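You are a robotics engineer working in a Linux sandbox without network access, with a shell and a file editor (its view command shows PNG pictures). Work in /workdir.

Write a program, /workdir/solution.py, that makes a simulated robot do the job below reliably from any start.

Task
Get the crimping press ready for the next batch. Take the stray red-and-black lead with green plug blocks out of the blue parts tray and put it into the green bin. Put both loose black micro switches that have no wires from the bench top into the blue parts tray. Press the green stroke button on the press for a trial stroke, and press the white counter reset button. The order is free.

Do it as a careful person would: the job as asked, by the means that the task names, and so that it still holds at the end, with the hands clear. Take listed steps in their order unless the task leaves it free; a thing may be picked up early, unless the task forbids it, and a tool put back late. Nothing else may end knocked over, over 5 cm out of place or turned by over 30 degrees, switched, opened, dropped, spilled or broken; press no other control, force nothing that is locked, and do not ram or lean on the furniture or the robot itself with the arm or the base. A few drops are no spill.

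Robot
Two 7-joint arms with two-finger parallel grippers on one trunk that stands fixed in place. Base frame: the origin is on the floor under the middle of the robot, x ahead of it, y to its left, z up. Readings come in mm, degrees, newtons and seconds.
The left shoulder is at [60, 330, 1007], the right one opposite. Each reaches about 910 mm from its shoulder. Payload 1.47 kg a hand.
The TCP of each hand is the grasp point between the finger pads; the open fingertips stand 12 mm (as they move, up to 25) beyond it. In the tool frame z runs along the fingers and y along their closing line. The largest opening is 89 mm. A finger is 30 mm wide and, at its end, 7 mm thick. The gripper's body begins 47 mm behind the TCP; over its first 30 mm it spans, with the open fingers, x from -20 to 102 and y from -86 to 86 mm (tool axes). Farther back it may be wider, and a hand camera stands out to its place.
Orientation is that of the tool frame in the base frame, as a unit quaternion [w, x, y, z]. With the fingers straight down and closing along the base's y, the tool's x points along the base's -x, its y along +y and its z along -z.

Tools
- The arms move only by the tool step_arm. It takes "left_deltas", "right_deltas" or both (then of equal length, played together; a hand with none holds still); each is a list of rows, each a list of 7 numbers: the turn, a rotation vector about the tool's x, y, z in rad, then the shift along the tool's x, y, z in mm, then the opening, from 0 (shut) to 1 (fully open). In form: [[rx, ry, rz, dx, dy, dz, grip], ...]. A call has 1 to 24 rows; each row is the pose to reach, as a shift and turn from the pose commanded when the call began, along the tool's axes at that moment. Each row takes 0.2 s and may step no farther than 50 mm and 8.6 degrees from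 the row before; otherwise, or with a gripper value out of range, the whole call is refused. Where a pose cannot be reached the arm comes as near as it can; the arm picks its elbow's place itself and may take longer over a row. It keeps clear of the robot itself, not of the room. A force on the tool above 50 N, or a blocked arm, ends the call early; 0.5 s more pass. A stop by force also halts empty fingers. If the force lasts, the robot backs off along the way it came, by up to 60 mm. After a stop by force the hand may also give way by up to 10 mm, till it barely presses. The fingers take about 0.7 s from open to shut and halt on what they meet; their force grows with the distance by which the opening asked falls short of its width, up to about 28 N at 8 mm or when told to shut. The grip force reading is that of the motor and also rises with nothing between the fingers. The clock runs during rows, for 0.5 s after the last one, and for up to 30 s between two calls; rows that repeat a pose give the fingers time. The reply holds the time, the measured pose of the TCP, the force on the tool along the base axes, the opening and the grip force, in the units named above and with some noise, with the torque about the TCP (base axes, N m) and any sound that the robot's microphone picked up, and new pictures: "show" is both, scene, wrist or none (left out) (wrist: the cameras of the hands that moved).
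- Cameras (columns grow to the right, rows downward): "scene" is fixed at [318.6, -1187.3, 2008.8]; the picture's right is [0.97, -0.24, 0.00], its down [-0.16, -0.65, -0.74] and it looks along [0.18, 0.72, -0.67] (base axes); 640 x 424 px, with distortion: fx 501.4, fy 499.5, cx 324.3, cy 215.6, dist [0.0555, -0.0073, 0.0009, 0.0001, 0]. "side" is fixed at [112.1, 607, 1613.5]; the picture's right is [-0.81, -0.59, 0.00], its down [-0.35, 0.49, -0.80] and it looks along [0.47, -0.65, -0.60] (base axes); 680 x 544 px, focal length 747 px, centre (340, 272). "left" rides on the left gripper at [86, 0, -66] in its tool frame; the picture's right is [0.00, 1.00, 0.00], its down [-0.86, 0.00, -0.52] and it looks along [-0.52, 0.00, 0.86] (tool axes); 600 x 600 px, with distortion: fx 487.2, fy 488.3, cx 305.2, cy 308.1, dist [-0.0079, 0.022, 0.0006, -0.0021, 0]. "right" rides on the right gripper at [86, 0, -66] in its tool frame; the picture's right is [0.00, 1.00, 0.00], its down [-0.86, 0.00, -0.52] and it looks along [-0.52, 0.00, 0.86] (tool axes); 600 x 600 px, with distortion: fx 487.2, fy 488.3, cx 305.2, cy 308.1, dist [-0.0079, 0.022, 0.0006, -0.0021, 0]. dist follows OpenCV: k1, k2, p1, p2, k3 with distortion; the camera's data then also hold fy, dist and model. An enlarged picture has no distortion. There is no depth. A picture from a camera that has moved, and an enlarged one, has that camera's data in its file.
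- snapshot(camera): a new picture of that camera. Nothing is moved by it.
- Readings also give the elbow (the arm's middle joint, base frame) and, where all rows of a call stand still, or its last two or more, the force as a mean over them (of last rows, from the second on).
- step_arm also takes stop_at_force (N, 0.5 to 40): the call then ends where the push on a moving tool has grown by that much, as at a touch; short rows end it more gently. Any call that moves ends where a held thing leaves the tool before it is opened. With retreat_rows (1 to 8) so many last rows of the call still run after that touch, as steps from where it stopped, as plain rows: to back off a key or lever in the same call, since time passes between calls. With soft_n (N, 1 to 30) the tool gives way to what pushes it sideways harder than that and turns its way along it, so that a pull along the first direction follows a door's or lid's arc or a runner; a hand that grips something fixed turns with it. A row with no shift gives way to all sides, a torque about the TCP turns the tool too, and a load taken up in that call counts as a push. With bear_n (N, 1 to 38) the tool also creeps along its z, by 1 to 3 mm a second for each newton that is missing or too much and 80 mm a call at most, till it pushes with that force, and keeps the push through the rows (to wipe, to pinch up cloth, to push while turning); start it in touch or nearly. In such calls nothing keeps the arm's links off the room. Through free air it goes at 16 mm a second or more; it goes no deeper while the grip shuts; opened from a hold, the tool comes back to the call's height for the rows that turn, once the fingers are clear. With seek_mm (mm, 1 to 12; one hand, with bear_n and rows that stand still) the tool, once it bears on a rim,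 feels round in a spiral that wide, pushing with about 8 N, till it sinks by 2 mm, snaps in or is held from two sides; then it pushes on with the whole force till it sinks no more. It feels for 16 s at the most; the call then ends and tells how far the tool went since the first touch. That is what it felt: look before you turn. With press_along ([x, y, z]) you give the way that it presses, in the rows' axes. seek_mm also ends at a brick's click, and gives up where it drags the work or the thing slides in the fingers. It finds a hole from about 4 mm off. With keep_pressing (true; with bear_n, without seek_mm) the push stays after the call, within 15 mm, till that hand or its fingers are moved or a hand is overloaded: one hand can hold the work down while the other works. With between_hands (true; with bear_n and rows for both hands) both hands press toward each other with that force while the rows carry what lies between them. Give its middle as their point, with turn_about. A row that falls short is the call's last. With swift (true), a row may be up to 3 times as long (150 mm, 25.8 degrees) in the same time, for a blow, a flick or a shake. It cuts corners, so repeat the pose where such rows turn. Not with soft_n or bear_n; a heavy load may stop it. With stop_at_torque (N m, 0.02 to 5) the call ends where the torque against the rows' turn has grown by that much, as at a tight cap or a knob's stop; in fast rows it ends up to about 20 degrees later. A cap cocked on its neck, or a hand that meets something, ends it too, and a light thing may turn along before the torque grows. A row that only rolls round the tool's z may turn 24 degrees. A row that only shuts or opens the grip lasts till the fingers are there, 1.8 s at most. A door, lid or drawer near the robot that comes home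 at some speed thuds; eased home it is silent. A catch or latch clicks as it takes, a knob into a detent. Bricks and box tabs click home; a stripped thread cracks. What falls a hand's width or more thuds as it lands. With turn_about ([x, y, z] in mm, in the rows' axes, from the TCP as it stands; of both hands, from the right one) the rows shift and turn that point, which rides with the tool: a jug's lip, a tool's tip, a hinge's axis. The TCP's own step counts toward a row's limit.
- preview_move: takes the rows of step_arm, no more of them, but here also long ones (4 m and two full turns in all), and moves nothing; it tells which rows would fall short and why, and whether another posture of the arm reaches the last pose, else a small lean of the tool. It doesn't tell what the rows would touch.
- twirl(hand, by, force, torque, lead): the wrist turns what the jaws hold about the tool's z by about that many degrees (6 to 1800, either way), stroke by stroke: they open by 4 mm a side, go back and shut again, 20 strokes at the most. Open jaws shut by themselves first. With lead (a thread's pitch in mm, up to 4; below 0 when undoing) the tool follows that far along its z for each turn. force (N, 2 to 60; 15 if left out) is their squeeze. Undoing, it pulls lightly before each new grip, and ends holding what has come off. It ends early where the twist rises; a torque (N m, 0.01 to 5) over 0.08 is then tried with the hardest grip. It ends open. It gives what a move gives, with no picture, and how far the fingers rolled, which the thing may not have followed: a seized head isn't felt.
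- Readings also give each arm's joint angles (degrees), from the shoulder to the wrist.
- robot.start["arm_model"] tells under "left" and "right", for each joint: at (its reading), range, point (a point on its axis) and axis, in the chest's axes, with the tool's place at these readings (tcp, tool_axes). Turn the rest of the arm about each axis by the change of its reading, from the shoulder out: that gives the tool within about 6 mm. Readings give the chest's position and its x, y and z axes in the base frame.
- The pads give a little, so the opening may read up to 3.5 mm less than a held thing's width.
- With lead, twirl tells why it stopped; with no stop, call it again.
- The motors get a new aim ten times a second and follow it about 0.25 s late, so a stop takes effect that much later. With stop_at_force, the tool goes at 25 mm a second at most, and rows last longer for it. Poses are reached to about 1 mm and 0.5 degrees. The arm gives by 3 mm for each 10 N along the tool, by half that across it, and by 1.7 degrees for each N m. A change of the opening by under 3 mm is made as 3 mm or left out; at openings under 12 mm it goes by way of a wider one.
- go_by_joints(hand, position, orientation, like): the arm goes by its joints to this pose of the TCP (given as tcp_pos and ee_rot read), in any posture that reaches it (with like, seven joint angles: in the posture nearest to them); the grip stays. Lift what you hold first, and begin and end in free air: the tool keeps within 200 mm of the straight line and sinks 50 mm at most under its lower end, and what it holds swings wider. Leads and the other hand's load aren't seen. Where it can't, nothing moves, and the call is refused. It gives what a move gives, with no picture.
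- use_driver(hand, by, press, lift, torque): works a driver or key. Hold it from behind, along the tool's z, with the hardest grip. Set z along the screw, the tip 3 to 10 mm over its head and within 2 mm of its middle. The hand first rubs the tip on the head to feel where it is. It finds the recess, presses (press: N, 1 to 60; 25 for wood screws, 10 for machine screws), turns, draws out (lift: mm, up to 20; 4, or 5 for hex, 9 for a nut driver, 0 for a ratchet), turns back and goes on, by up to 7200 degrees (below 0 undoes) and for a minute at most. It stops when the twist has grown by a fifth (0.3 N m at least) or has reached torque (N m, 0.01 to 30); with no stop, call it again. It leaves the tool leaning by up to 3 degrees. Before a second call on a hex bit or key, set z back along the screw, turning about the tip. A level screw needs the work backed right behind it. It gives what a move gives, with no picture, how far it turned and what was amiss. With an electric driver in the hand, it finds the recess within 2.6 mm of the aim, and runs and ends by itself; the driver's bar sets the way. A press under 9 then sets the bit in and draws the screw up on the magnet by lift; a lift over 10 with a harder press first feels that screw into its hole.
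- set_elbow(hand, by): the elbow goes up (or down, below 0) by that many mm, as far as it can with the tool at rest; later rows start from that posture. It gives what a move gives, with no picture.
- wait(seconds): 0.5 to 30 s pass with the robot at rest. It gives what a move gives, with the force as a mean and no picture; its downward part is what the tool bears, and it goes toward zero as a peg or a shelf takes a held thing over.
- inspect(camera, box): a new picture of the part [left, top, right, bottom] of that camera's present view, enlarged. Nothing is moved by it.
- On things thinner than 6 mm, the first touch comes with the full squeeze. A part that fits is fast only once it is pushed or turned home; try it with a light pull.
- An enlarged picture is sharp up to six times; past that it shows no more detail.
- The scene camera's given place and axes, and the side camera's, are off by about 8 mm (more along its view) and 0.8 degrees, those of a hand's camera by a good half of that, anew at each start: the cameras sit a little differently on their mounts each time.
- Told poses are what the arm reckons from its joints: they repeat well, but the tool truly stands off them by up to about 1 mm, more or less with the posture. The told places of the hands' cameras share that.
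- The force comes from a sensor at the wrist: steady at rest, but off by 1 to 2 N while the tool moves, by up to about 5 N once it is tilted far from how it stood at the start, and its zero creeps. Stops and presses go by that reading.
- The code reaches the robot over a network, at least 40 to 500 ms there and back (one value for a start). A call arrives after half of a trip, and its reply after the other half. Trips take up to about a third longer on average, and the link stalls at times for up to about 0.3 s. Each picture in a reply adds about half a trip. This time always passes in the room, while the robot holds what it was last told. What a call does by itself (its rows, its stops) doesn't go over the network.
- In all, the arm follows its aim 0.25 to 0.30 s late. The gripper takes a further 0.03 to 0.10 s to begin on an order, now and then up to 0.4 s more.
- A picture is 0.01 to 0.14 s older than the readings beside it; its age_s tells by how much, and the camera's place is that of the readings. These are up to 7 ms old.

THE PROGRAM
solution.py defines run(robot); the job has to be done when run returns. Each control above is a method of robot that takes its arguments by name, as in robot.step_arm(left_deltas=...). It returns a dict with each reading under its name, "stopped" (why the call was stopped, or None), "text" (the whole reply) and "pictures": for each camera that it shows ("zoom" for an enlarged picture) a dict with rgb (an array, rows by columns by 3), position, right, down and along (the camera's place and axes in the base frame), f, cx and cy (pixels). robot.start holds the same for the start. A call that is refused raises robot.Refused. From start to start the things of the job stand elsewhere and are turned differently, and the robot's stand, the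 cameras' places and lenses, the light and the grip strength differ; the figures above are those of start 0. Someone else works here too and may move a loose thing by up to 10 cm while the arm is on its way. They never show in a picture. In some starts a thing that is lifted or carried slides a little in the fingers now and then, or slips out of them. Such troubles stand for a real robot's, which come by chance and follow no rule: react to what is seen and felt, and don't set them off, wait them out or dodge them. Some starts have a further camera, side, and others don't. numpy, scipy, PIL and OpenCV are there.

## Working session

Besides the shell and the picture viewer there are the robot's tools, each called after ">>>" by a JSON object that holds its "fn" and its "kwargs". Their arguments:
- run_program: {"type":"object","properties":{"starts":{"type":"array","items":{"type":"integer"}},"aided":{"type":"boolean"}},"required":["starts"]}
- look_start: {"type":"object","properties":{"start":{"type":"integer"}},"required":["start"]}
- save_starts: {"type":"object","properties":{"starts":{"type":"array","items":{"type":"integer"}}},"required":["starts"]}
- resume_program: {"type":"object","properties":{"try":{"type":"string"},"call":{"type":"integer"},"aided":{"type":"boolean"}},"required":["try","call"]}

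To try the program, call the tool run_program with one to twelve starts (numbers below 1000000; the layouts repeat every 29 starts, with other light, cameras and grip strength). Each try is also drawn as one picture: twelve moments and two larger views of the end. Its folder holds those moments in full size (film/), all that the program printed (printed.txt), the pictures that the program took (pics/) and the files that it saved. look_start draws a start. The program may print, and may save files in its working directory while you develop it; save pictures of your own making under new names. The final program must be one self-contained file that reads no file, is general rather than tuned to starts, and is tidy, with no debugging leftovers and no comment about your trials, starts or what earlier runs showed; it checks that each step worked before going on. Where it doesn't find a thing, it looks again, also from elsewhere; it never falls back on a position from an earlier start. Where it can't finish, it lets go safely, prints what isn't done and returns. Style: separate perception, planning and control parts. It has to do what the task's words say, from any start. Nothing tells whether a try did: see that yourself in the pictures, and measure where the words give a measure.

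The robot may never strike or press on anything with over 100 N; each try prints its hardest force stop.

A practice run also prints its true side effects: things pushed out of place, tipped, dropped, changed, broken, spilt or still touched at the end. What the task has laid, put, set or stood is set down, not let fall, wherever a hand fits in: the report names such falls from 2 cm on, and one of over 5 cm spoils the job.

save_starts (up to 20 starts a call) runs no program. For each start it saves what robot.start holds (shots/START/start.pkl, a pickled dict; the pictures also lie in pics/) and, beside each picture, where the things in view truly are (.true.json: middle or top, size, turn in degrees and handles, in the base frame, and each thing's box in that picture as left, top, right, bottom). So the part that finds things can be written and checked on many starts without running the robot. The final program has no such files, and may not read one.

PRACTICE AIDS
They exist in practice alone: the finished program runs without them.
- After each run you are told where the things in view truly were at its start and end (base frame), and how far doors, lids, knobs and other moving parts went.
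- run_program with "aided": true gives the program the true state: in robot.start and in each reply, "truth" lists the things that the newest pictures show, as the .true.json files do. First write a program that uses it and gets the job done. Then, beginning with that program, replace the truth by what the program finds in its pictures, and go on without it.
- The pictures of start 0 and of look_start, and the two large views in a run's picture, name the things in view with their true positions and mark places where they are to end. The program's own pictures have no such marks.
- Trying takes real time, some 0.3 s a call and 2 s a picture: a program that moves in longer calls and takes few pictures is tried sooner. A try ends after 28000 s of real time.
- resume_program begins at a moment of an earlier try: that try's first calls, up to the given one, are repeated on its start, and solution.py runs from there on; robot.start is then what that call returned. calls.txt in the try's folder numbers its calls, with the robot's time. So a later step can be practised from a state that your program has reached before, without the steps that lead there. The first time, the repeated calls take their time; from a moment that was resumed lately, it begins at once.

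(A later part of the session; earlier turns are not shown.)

View /workdir/view/a.png

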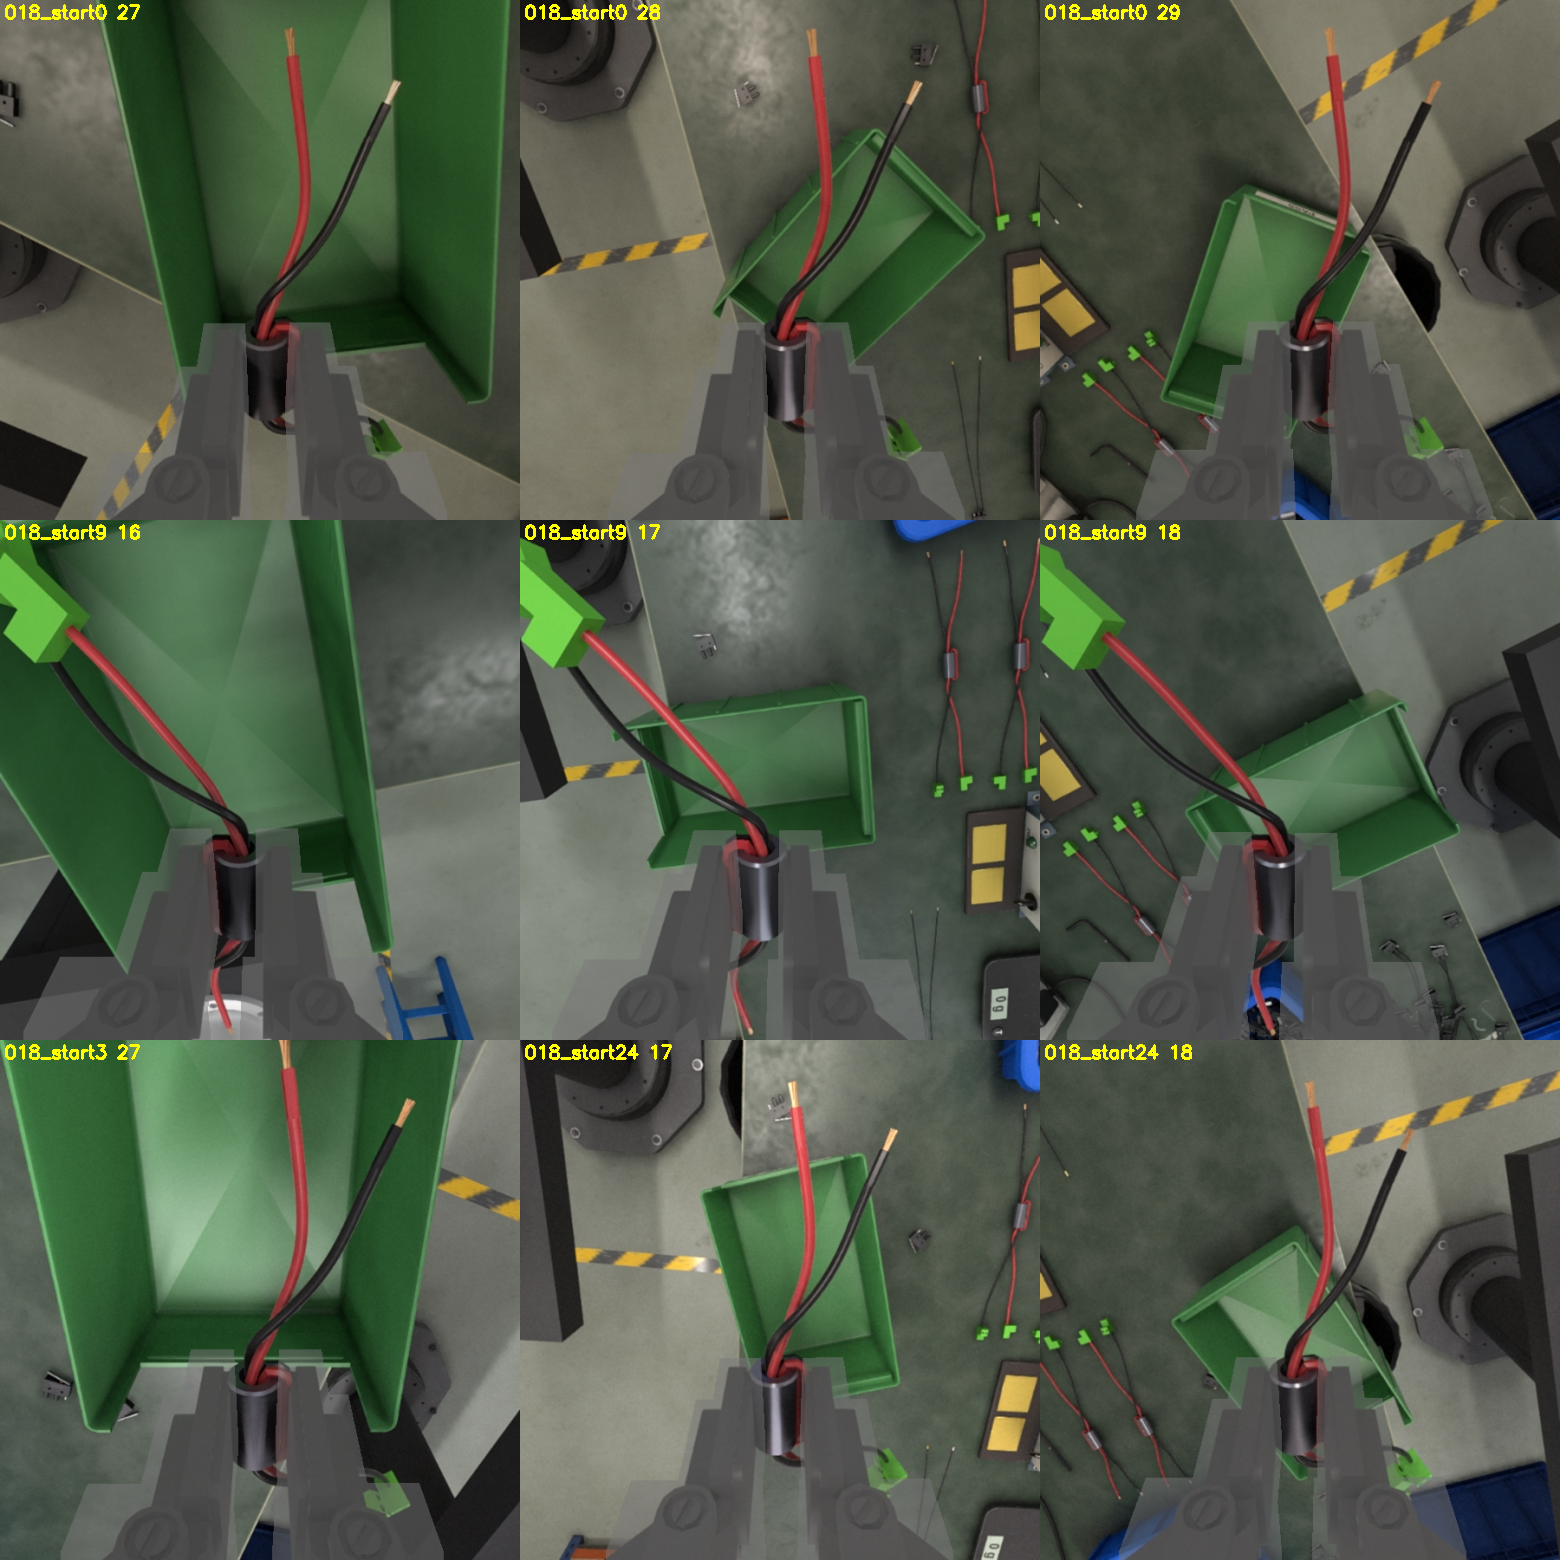

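```bash
cd /workdir; for s in 0 3 6 9 12 24; do echo "== $s"; grep "FALSIFIED switch" -A14 runs/018_start$s/log.txt | grep -v "^  r" | cut -c1-150; done; grep -h "switch_again" runs/0{08,12,13,17}*/log.txt | grep -o " s0\.[0-9]* w[0-9.]*\|None" | sort | uniq -c | tr '\n' ';'; echo; for s in 0 9 ; do grep -n "it has moved" -B6 runs/018_start$s/log.txt | grep -v "  r t" | cut -c1-150; done
```

```text
== 0
## FALSIFIED switch [16.1 39.1  0. ]
> switches_near 0.8s [[ 677.8 -306.1  751.3] y-12 up[0. 0. 1.] s0.77 w0.02]1
> plan_switch_grasp 2.9s [ 693.9 -275.4  774. ] y273 lean[-0.4  8. ] o40.9 w28.9
  look 58
> switch_again 0.0s [ 693.8 -267.3  751.3] y-12 up[0. 0. 1.] s0.75 w0.02
## switch: the grasp missed
== 3
## FALSIFIED switch [25.9 10.9  0. ]
> switches_near 1.0s [[ 601.1 -341.6  755.6] y-92 up[0. 0. 1.] s0.74 w0.01; [ 550.3 -334.4  755.6] y146 up[0. 0. 1.] s0.75 w0.01]2
> plan_switch_grasp 0.8s [ 576.3 -323.6  776.9] y326 lean[0. 0.] o32.3 w20.3
  look 33
> switch_again 0.0s None
## switch: it has moved
== 6
## FALSIFIED switch [  4.1 -16.9   0. ]
> switches_near 0.9s [[ 370.3 -264.8  750.2] y48 up[0. 0. 1.] s0.72 w0.00; [ 388.3 -216.8  750.2] y46 up[0. 0. 1.] s0.71 w0.00]2
> plan_switch_grasp 0.7s [ 388.8 -237.2  771.5] y46 lean[0. 0.] o32.3 w20.3
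> untwist [-21. -32.  13. 114.   7.  98.  -8.] [  0. -31.   0. 114.  -0.  97.   0.] [ 359.9 -329.6 1157.6] 
  look 94
> switch_again 0.0s [ 392.3 -233.6  750.2] y46 up[0. 0. 1.] s0.71 w0.00
## switch: the grasp missed
== 9
## FALSIFIED switch [-41.8 -10.9   0. ]
> switches_near 0.9s []0
> plan_switch_grasp 1.0s [ 365.9 -309.5  776.8] y104 lean[  3.9 -15.5] o32.3 w20.3
  look 49
> switch_again 0.0s None
## switch: it has moved
== 12
## FALSIFIED switch [ 16.8 -29.5   0. ]
> switches_near 1.0s [[ 620.5 -388.2  750.9] y-52 up[0. 0. 1.] s0.77 w0.02]1
> plan_switch_grasp 0.8s [ 637.3 -417.8  772.3] y-52 lean[0. 0.] o32.3 w20.3
> untwist [ 53. -40. -30. 113. -20. 102.  24.] [ -0. -31.   0. 114.  -0.  97.   0.] [ 359.2 -330.1 1157.6] 
  look 48
> switch_again 0.0s [ 637.3 -417.8  750.9] y-52 up[0. 0. 1.] s0.79 w0.02
## switch: the grasp missed
== 24
## FALSIFIED switch [ 7.5 34.9  0. ]
> switches_near 0.9s [[ 441.4 -164.3  751.3] y-62 up[0. 0. 1.] s0.74 w0.00]1
> plan_switch_grasp 0.8s [ 444.3 -120.7  772.6] y118 lean[-0.  0.] o32.3 w20.3
  look 92
> switch_again 0.0s [ 449.  -129.5  751.3] y-62 up[0. 0. 1.] s0.74 w0.00
## switch: the grasp missed
      1  s0.53 w0.26;      1  s0.54 w0.49;      1  s0.54 w1.00;      1  s0.56 w0.76;      1  s0.61 w1.00;      2  s0.63 w1.00;      1  s0.65 w1.00;      1  s0.66 w1.00;      1  s0.69 w0.01;      1  s0.71 w0.01;      1  s0.71 w1.00;      1  s0.72 w0.00;      1  s0.72 w0.01;      1  s0.72 w0.09;      1  s0.72 w0.11;      2  s0.73 w0.01;      1  s0.73 w0.02;      1  s0.73 w0.03;      1  s0.73 w1.00;      1  s0.74 w0.04;      2  s0.75 w0.00;      1  s0.75 w0.06;      2  s0.76 w0.01;      2  s0.76 w0.02;      2  s0.77 w0.00;      1  s0.77 w0.02;      1  s0.78 w0.00;      1  s0.78 w0.01;      1  s0.78 w0.02;      1  s0.80 w0.00;      1  s0.80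 w0.01;      1  s0.81 w0.01;
42-## FALSIFIED lead [ 18.9 -39.9   0. ]
43-> plan_lead_grasp 0.2s [ 745.  -103.   839.3] y104 lean[3.9 1. ] o27.0 w16.0
46-  look 15
47-> lead_again 0.2s None
48:## lead: it has moved
--
154-> untwist [-14. -32.   9. 114.   5.  98.  -6.] [ -0. -31.   0. 114.   0.  98.  -0.] [ 359.4 -330.2 1158.6] 
158-  look 40
159-> lead_again 0.2s None
160:## lead: it has moved
112-> look_for_lead [ 423.5 -549.4  755.7] 52.0 s0.63 n229
113-> plan_lead_grasp 1.5s [ 421.  -555.3  779.4] y232 lean[11.6 21.4] o27.0 w16.0
116-  look 29
117-> lead_again 0.2s None
118:## lead: it has moved
--
208-> plan_switch_grasp 1.0s [ 365.9 -309.5  776.8] y104 lean[  3.9 -15.5] o32.3 w20.3
212-  look 49
213-> switch_again 0.0s None
214:## switch: it has moved
```

```bash
cd /workdir && ls && wc -l src/*.py && ls runs | tail -5 && ls backup
```

```text
backup
dev
pics
runs
shots
solution.py
src
start0
view
   96 src/10_geometry.py
  108 src/20_models.py
  193 src/30_camera.py
  130 src/40_press.py
  125 src/45_containers.py
  201 src/50_switches.py
  111 src/55_lead.py
  134 src/70_planning.py
  132 src/75_grasps.py
  110 src/80_control.py
   98 src/85_pressjob.py
  354 src/90_benchjob.py
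   28 src/99_run.py
 1820 total
018_start12
018_start24
018_start3
018_start6
018_start9
008
012
015
017
```

```bash
cd /workdir && cat src/90_benchjob.py src/99_run.py
```

```text
# ======================================================================================
# Control: the lead and the switches
# ======================================================================================

class Setback(Exception):
    """An attempt failed in a way that a fresh look may mend."""


class Slip(Setback):
    """The load left the fingers."""


class Snag(Setback):
    """The load held on to the bench."""


class BenchJob:
    """Moves the lead and the switches with the right hand."""

    ATTEMPTS = 7
    # Points on the bench in the press's frame, with the camera's side and tilt in degrees.
    SURVEY = ((-110, -320, 130, 22), (-70, -480, 90, 25), (-20, -330, -5, 25), (20, -300, -100, 22),
              (-80, -700, -100, 24), (-60, -670, -10, 22), (-80, -700, 120, 24))

    def __init__(self, robot, press):
        self.arm = Arm(robot, "right", rest_roll=0.0)
        self.cell = Cell(press, press.origin[2] - PRESS_HEIGHT)
        self.calibrated = False
        self.views = []              # of the last survey; emptied when things may have changed
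        self.spots = None            # places from that survey that may hold a loose switch
        self.other_leads = None      # the ferrites of the leads that belong on the bench
        self.set_down = []           # where switches were put into the tray
        self.left_over_tray = 0      # switches that left the hand there in a setback
        self.missed = []             # where the look from over a thing did not show it
        self.tied = []               # where switches did not come free
        self.empty_searches = 0
        self.failed_grasps = []
        self.holding = False

    @property
    def planner(self):
        return Planner(self.arm.reach, self.cell.obstacles)

    # ---- moving and looking

    def _travel(self, pose, load=NO_LOAD):
        route = pose and self.planner.route(self.arm.pose, pose, self.arm.opening, load)
        if not route:
            raise Setback("there is no free way")
        for step in route:
            arrived = self.arm.move(step)
            self._check_load()
            if not arrived:
                raise Setback("the arm fell short")

    def _rest(self):
        self._travel(Pose(self.arm.reach.shoulder + REST_PLACE, 0.0))
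        if self.arm.twist > rad(8):
            self.arm.untwist()

    def _go(self, pose, load=NO_LOAD):
        """Travel to a pose, by way of the rest posture if the arm is twisted and the hand is empty."""
        if pose and self.arm.twist > rad(35) and not self.holding:
            with suppress(Setback):
                self._rest()
        self._travel(pose, load)

    def _check_load(self):
        if self.holding and self.arm.is_empty:
            self.holding = False
            raise Slip("it slipped out of the fingers")

    def _look_at(self, target, yaw, tilt, distance, load=NO_LOAD):
        self._go(self.planner.viewpoint(target, yaw, tilt, distance), load)
        return self.arm.look()

    def _survey(self, turn=0.0):
        """Look over the bench from all sides, and find the tray and the bin."""
        self.arm.set_opening(FULL_OPENING)
        with suppress(Setback):
            self._rest()
        views = []
        for x, y, yaw, tilt in self.SURVEY:
            with suppress(Setback):
                views.append(self._look_at(self.cell.bench.to_base([x, y, 0.0]), rad(yaw) + turn, rad(tilt), 490))
        if not self.calibrated:
            self.arm.mount, details = calibrate([view.picture for view in views], -UP)
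            level = bench_level(details, self.cell.level)
            self.calibrated, self.cell.level = level is not None, level or self.cell.level
            views = [view.remounted(self.arm.mount) for view in views]
        for model in (TRAY, BIN):
            placement = find_container(views, model, self.cell.level)
            if placement is None:
                raise Setback("the tray or the bin was not found")
            self.cell.places[model] = placement
        self.views, self.spots = views, None

    def _find_again(self, model, load=NO_LOAD):
        """Look at a container from two sides, to place it anew."""
        middle = self.cell.places[model].to_base([0.0, 0.0, model.height / 2])
        bearing = self.arm.reach.bearing(middle)
        views = [self._look_at(middle, bearing + rad(side), rad(20), 470, load) for side in (100, -100)]
        placement = find_container(views, model, self.cell.level)
        if placement is None:
            raise Setback("the tray or the bin was not found")
        self.cell.places[model] = placement

    # ---- picking up and setting down

    def _hover(self, grasp):
        if grasp is None:
            raise Setback("there is no room for a grasp")
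        self.arm.set_opening(grasp.opening)
        self._go(grasp.pose.backed(HOVER))
        return self.arm.look()

    def _latest(self, sighting, again, place):
        """The sighting from over a thing. Without one the thing has been moved, unless it was
        missed there before and then found again: in that case the earlier sighting stands."""
        if again is None and all(np.linalg.norm(place - other) > 10 for other in self.missed):
            self.missed.append(place)
            raise Setback("it has moved")
        return again or sighting

    def _take(self, grasp, rise):
        """Feel down to the support, come up by `rise`, shut the fingers and lift."""
        arm = self.arm
        if not arm.move(grasp.pose.backed(18.0), stride=15.0, tolerance=0.8):
            raise Setback("the way down was blocked")
        arm.touch(grasp.pose.backed(-14.0), rise)
        if abs(grasp.pose.axes[2, 1]) > 0.14:        # one finger is lower: closer together, they get deeper
            arm.set_opening(grasp.width + 2.0)
            arm.touch(arm.pose.backed(-6.0), 0.0, stride=0.6)
        arm.grip(grasp.width)
        if arm.is_empty or arm.width > grasp.width + 4:
            raise Setback("the grasp missed")
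        self.holding = True
        snagged = arm.feel(arm.pose.backed(14.0), force=5.0)
        self._check_load()
        if snagged or not arm.move(grasp.pose.backed(HOVER), stride=15.0):
            self._check_load()
            raise Snag("it does not come free")

    def _release(self, above):
        self.arm.set_opening(self.arm.width + 6.0)
        self.holding = False
        self.arm.feel(self.arm.pose.backed(10.0), force=6.0)
        self.arm.move(above, stride=20.0)

    def _put(self, model, plan, height, load):
        """Carry the load over a container, make sure that it still stands there, and set the load down.
        `plan` gives the pose for that, and is told where the way down has been blocked."""
        arm, blocked = self.arm, []
        for _ in range(4):
            pose = plan(blocked)
            if pose is None:
                raise Setback("there is no room to set it down")
            above = pose.shifted(height * UP)
            self._go(above, load)
            if is_still_there(arm.look(), model, self.cell.places[model]):
                arm.move(above, tolerance=0.8)
                if not arm.feel(pose.shifted(16 * UP), force=6.0, stride=5.0):
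                    arm.touch(pose.shifted(-12 * UP), 0.0)
                self._check_load()
                if arm.pose.position[2] < pose.position[2] + 14:
                    self._release(above)
                    return pose.position
                blocked.append(pose.position)
                arm.move(above, stride=20.0)
            self._find_again(model, load)
        raise Setback("the way into the container was blocked")

    def _back_off(self):
        """Set down whatever is held, right where the hand is, and lift the hand clear."""
        arm = self.arm
        if self.holding and not arm.is_empty:
            arm.touch(replace(arm.pose, position=at_height(arm.pose.position, self.cell.level)), 0.0, stride=3.0)
        if arm.opening == 0.0:
            arm.set_opening(arm.width + 6.0)
        self.holding = False
        if arm.pose.position[2] < self.cell.level + BIN.height + 70:
            arm.move(arm.pose.backed(25.0), stride=15.0)
            top = at_height(arm.pose.position, self.cell.level + BIN.height + 90)
            arm.move(self.planner.within_reach(replace(arm.pose, position=top)), stride=20.0)

    def _persist(self, step, name):
        """Try a step until it works, with a new survey after each setback, refused call or failed fit."""
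        for attempt in range(self.ATTEMPTS):
            try:
                if not self.views:
                    self._survey(rad((0, 25, -25)[attempt % 3]))
                return step(attempt)
            except (Setback, self.arm.robot.Refused, ValueError, IndexError, cv2.error) as setback:
                print(f"{name}: {setback}")
                self._back_off()
                self.views = []
        raise Unfinished(f"gave up after {self.ATTEMPTS} attempts")

    # ---- the lead

    def _lead_is_in_bin(self):
        placement = self.cell.places[BIN]
        self.arm.set_opening(FULL_OPENING)
        side = self.arm.reach.bearing(placement.origin)
        return lies_in_bin(self._look_at(placement.origin, side, 0.0, 440), placement)

    def _look_for_lead(self, place, reach, attempt):
        """A close look at a place, from a side that changes with the attempt."""
        self.arm.set_opening(FULL_OPENING)
        side = self.arm.reach.bearing(place) + rad((120, -120, 60)[attempt % 3])
        leads = leads_near(self._look_at(place, side, rad(15), 380), place, reach)
        for lead in leads:
            if all(np.linalg.norm(lead.ferrite.origin - other) > 25 for other in self.other_leads):
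                return lead
        raise Setback("the lead was not found")

    def _find_lead(self, attempt):
        """From the survey, else by a look into the tray. Once dropped, it may hang on a rim."""
        if self.other_leads is None:
            self.other_leads = bench_leads(self.views, self.cell)
        place = stray_ferrite(self.views, self.cell, self.other_leads, (None, 45, 90, 135) if attempt else (None,))
        if place is not None:
            return self._look_for_lead(place, 25, attempt)
        heap = self.cell.places[TRAY].to_base([0.0, 0.0, TRAY.floor + FERRITE_RADIUS])
        return self._look_for_lead(heap, TRAY.inside[0], attempt)

    def _take_lead(self, lead):
        view = self._hover(plan_lead_grasp(self.planner, lead))
        grasp = plan_lead_grasp(self.planner, self._latest(lead, lead_again(view, lead), lead.ferrite.origin))
        if grasp is None or self.arm.miss(grasp.pose.backed(HOVER)) > 25:
            self._hover(grasp)
        self._take(grasp, rise=0.3)
        return grasp

    def _move_lead(self, attempt):
        if attempt and self._lead_is_in_bin():
            print("The lead has come to lie in the bin.")
            return
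        lead = self._find_lead(attempt)
        grasp = self._take_lead(lead)
        shift = plan_drawing_nearer(self.planner, self.cell, lead, grasp)
        if shift is not None:
            nearer = grasp.pose.shifted(shift)
            self._put(TRAY, lambda _: nearer, OVER_TRAY, as_load(lead, grasp.pose))
            lead = self._look_for_lead(lead.ferrite.origin + shift, 25, attempt)
            grasp = self._take_lead(lead)
        load, opening = as_load(lead, grasp.pose), self.arm.width + 6
        self._put(BIN, lambda _: plan_into_bin(self.planner, self.cell, opening, load), OVER_BIN, load)
        if not self._lead_is_in_bin():
            raise Setback("it does not lie wholly in the bin")

    def move_lead(self):
        self._persist(self._move_lead, "lead")

    # ---- the switches

    def _shows_well(self, view, spot):
        sight = view.origin - spot
        return (np.linalg.norm(sight) < 460 and unit(sight)[2] > 0.78 and self.planner.has_sight(self.arm.pose, spot)
                and view.sees(Plan(spot, 40, 20).points).all())

    def _look_closely(self, spot, side):
        """A view of a spot from a side of the arm's line to it, or None if the hand can't get there."""
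        with suppress(Setback):
            return self._look_at(spot, self.arm.reach.bearing(spot) + side, rad(22), 360)
        return None

    def _candidate_at(self, view, spot, reach):
        """The plainest switch around a spot that may be loose, and its enlarged picture, or None."""
        close = self.cell.bench_view(self.arm.zoom(view, spot, 62))
        for switch in switches_near(close, spot, reach):
            if (switch.may_be_loose and all(np.linalg.norm(switch.centre - place) > 12 for place in self.tied)
                    and not is_ferrite(close, at_height(switch.centre, self.cell.level))):
                return switch, close
        return None

    def _confirmed(self, switch, close):
        """Look at a candidate from further sides. Its plainest sighting if it proves loose, else None."""
        found, spot = [(switch, close)], at_height(switch.centre, self.cell.level)
        for side in np.copysign(1.0, self.arm.reach.roll(self.arm.pose)) * rad([-80, -135, -25, 30, 135]):
            view = self._look_closely(spot, side)
            if view is None:
                continue
            again = self._candidate_at(view, spot, 5)
            if again is None or not again[0].agrees_with(switch):
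                break
            found.append(again)
            if is_loose([seen for seen, _ in found]):
                return max(found, key=lambda sighting: sighting[0].likeness)
        return None

    def _find_loose_switch(self, attempt):
        """Enlarge one spot after another until a switch proves to have no wires."""
        if self.spots is None:
            self.spots = busy_spots(self.views, self.cell)
        self.arm.set_opening(FULL_OPENING)
        view = None
        while self.spots:
            spot = self.spots.pop(0)
            if view is None or not self._shows_well(view, spot):
                view = self._look_closely(spot, rad((90, -90, 0)[attempt % 3]))
            candidate = view and self._candidate_at(view, spot, 20)
            if candidate:
                view, found = None, self._confirmed(*candidate)
                if found:
                    return found
        return None

    def _carry_switch(self, switch, close):
        clutter = Clutter(close, switch, self.cell.level)
        grasp = plan_switch_grasp(self.planner, switch, clutter, self.cell.level, self.failed_grasps)
        view = self.cell.bench_view(self._hover(grasp))
        seen = self._latest(switch, switch_again(view, switch, self.cell.level), switch.centre)
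        self.failed_grasps.append(grasp)
        self._take(replace(grasp, pose=grasp.pose.shifted(seen.centre - switch.centre)), rise=0.8)
        self.failed_grasps = []
        load, opening = (switch.points - grasp.pose.position) @ grasp.pose.axes, self.arm.width + 6

        def plan(blocked):
            return plan_into_tray(self.planner, self.cell, self.arm.pose, opening, self.set_down + blocked)

        self.set_down.append(self._put(TRAY, plan, OVER_TRAY, load))

    def _move_switch(self, attempt):
        found = self._find_loose_switch(attempt)
        if found is None:
            self.empty_searches, self.tied = self.empty_searches + 1, []
            if self.left_over_tray and self.empty_searches >= 2:
                self.left_over_tray -= 1
                print("A switch left the hand over the tray and was not found on the bench: it is taken to be in.")
                return
            raise Setback("no loose switch was found")
        self.empty_searches = 0
        try:
            self._carry_switch(*found)
        except Snag:
            self.tied.append(found[0].centre)
            raise
        except Setback as setback:
            place = self.arm.pose.position
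            if (self.holding or isinstance(setback, Slip)) and TRAY.holds(self.cell.places[TRAY], place, margin=-20):
                self.left_over_tray += 1
                self.set_down.append(place)
            raise

    def move_switch(self):
        self._persist(self._move_switch, "switch")

    def park(self):
        self._back_off()
        with suppress(Setback):
            self._rest()


# ======================================================================================
# The whole job
# ======================================================================================

def run(robot):
    undone = []

    def do(step, name):
        try:
            step()
        except (Unfinished, robot.Refused) as reason:
            undone.append(name)
            print(f"Not done: {name} ({reason})")

    press = PressJob(robot)
    do(press.find_panel, "finding the press, and with it the whole job")
    if press.panel is not None:
        do(press.trial_stroke, "the trial stroke")
        do(press.reset_counter, "the counter reset")
    do(press.park, "parking the left hand")
    if press.panel is not None:
        bench = BenchJob(robot, press.panel.press)
        do(bench.move_lead, "the lead into the bin")
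        do(bench.move_switch, "the first switch into the tray")
        do(bench.move_switch, "the second switch into the tray")
        do(bench.park, "parking the right hand")
    if not undone:
        print("The press is ready.")
```

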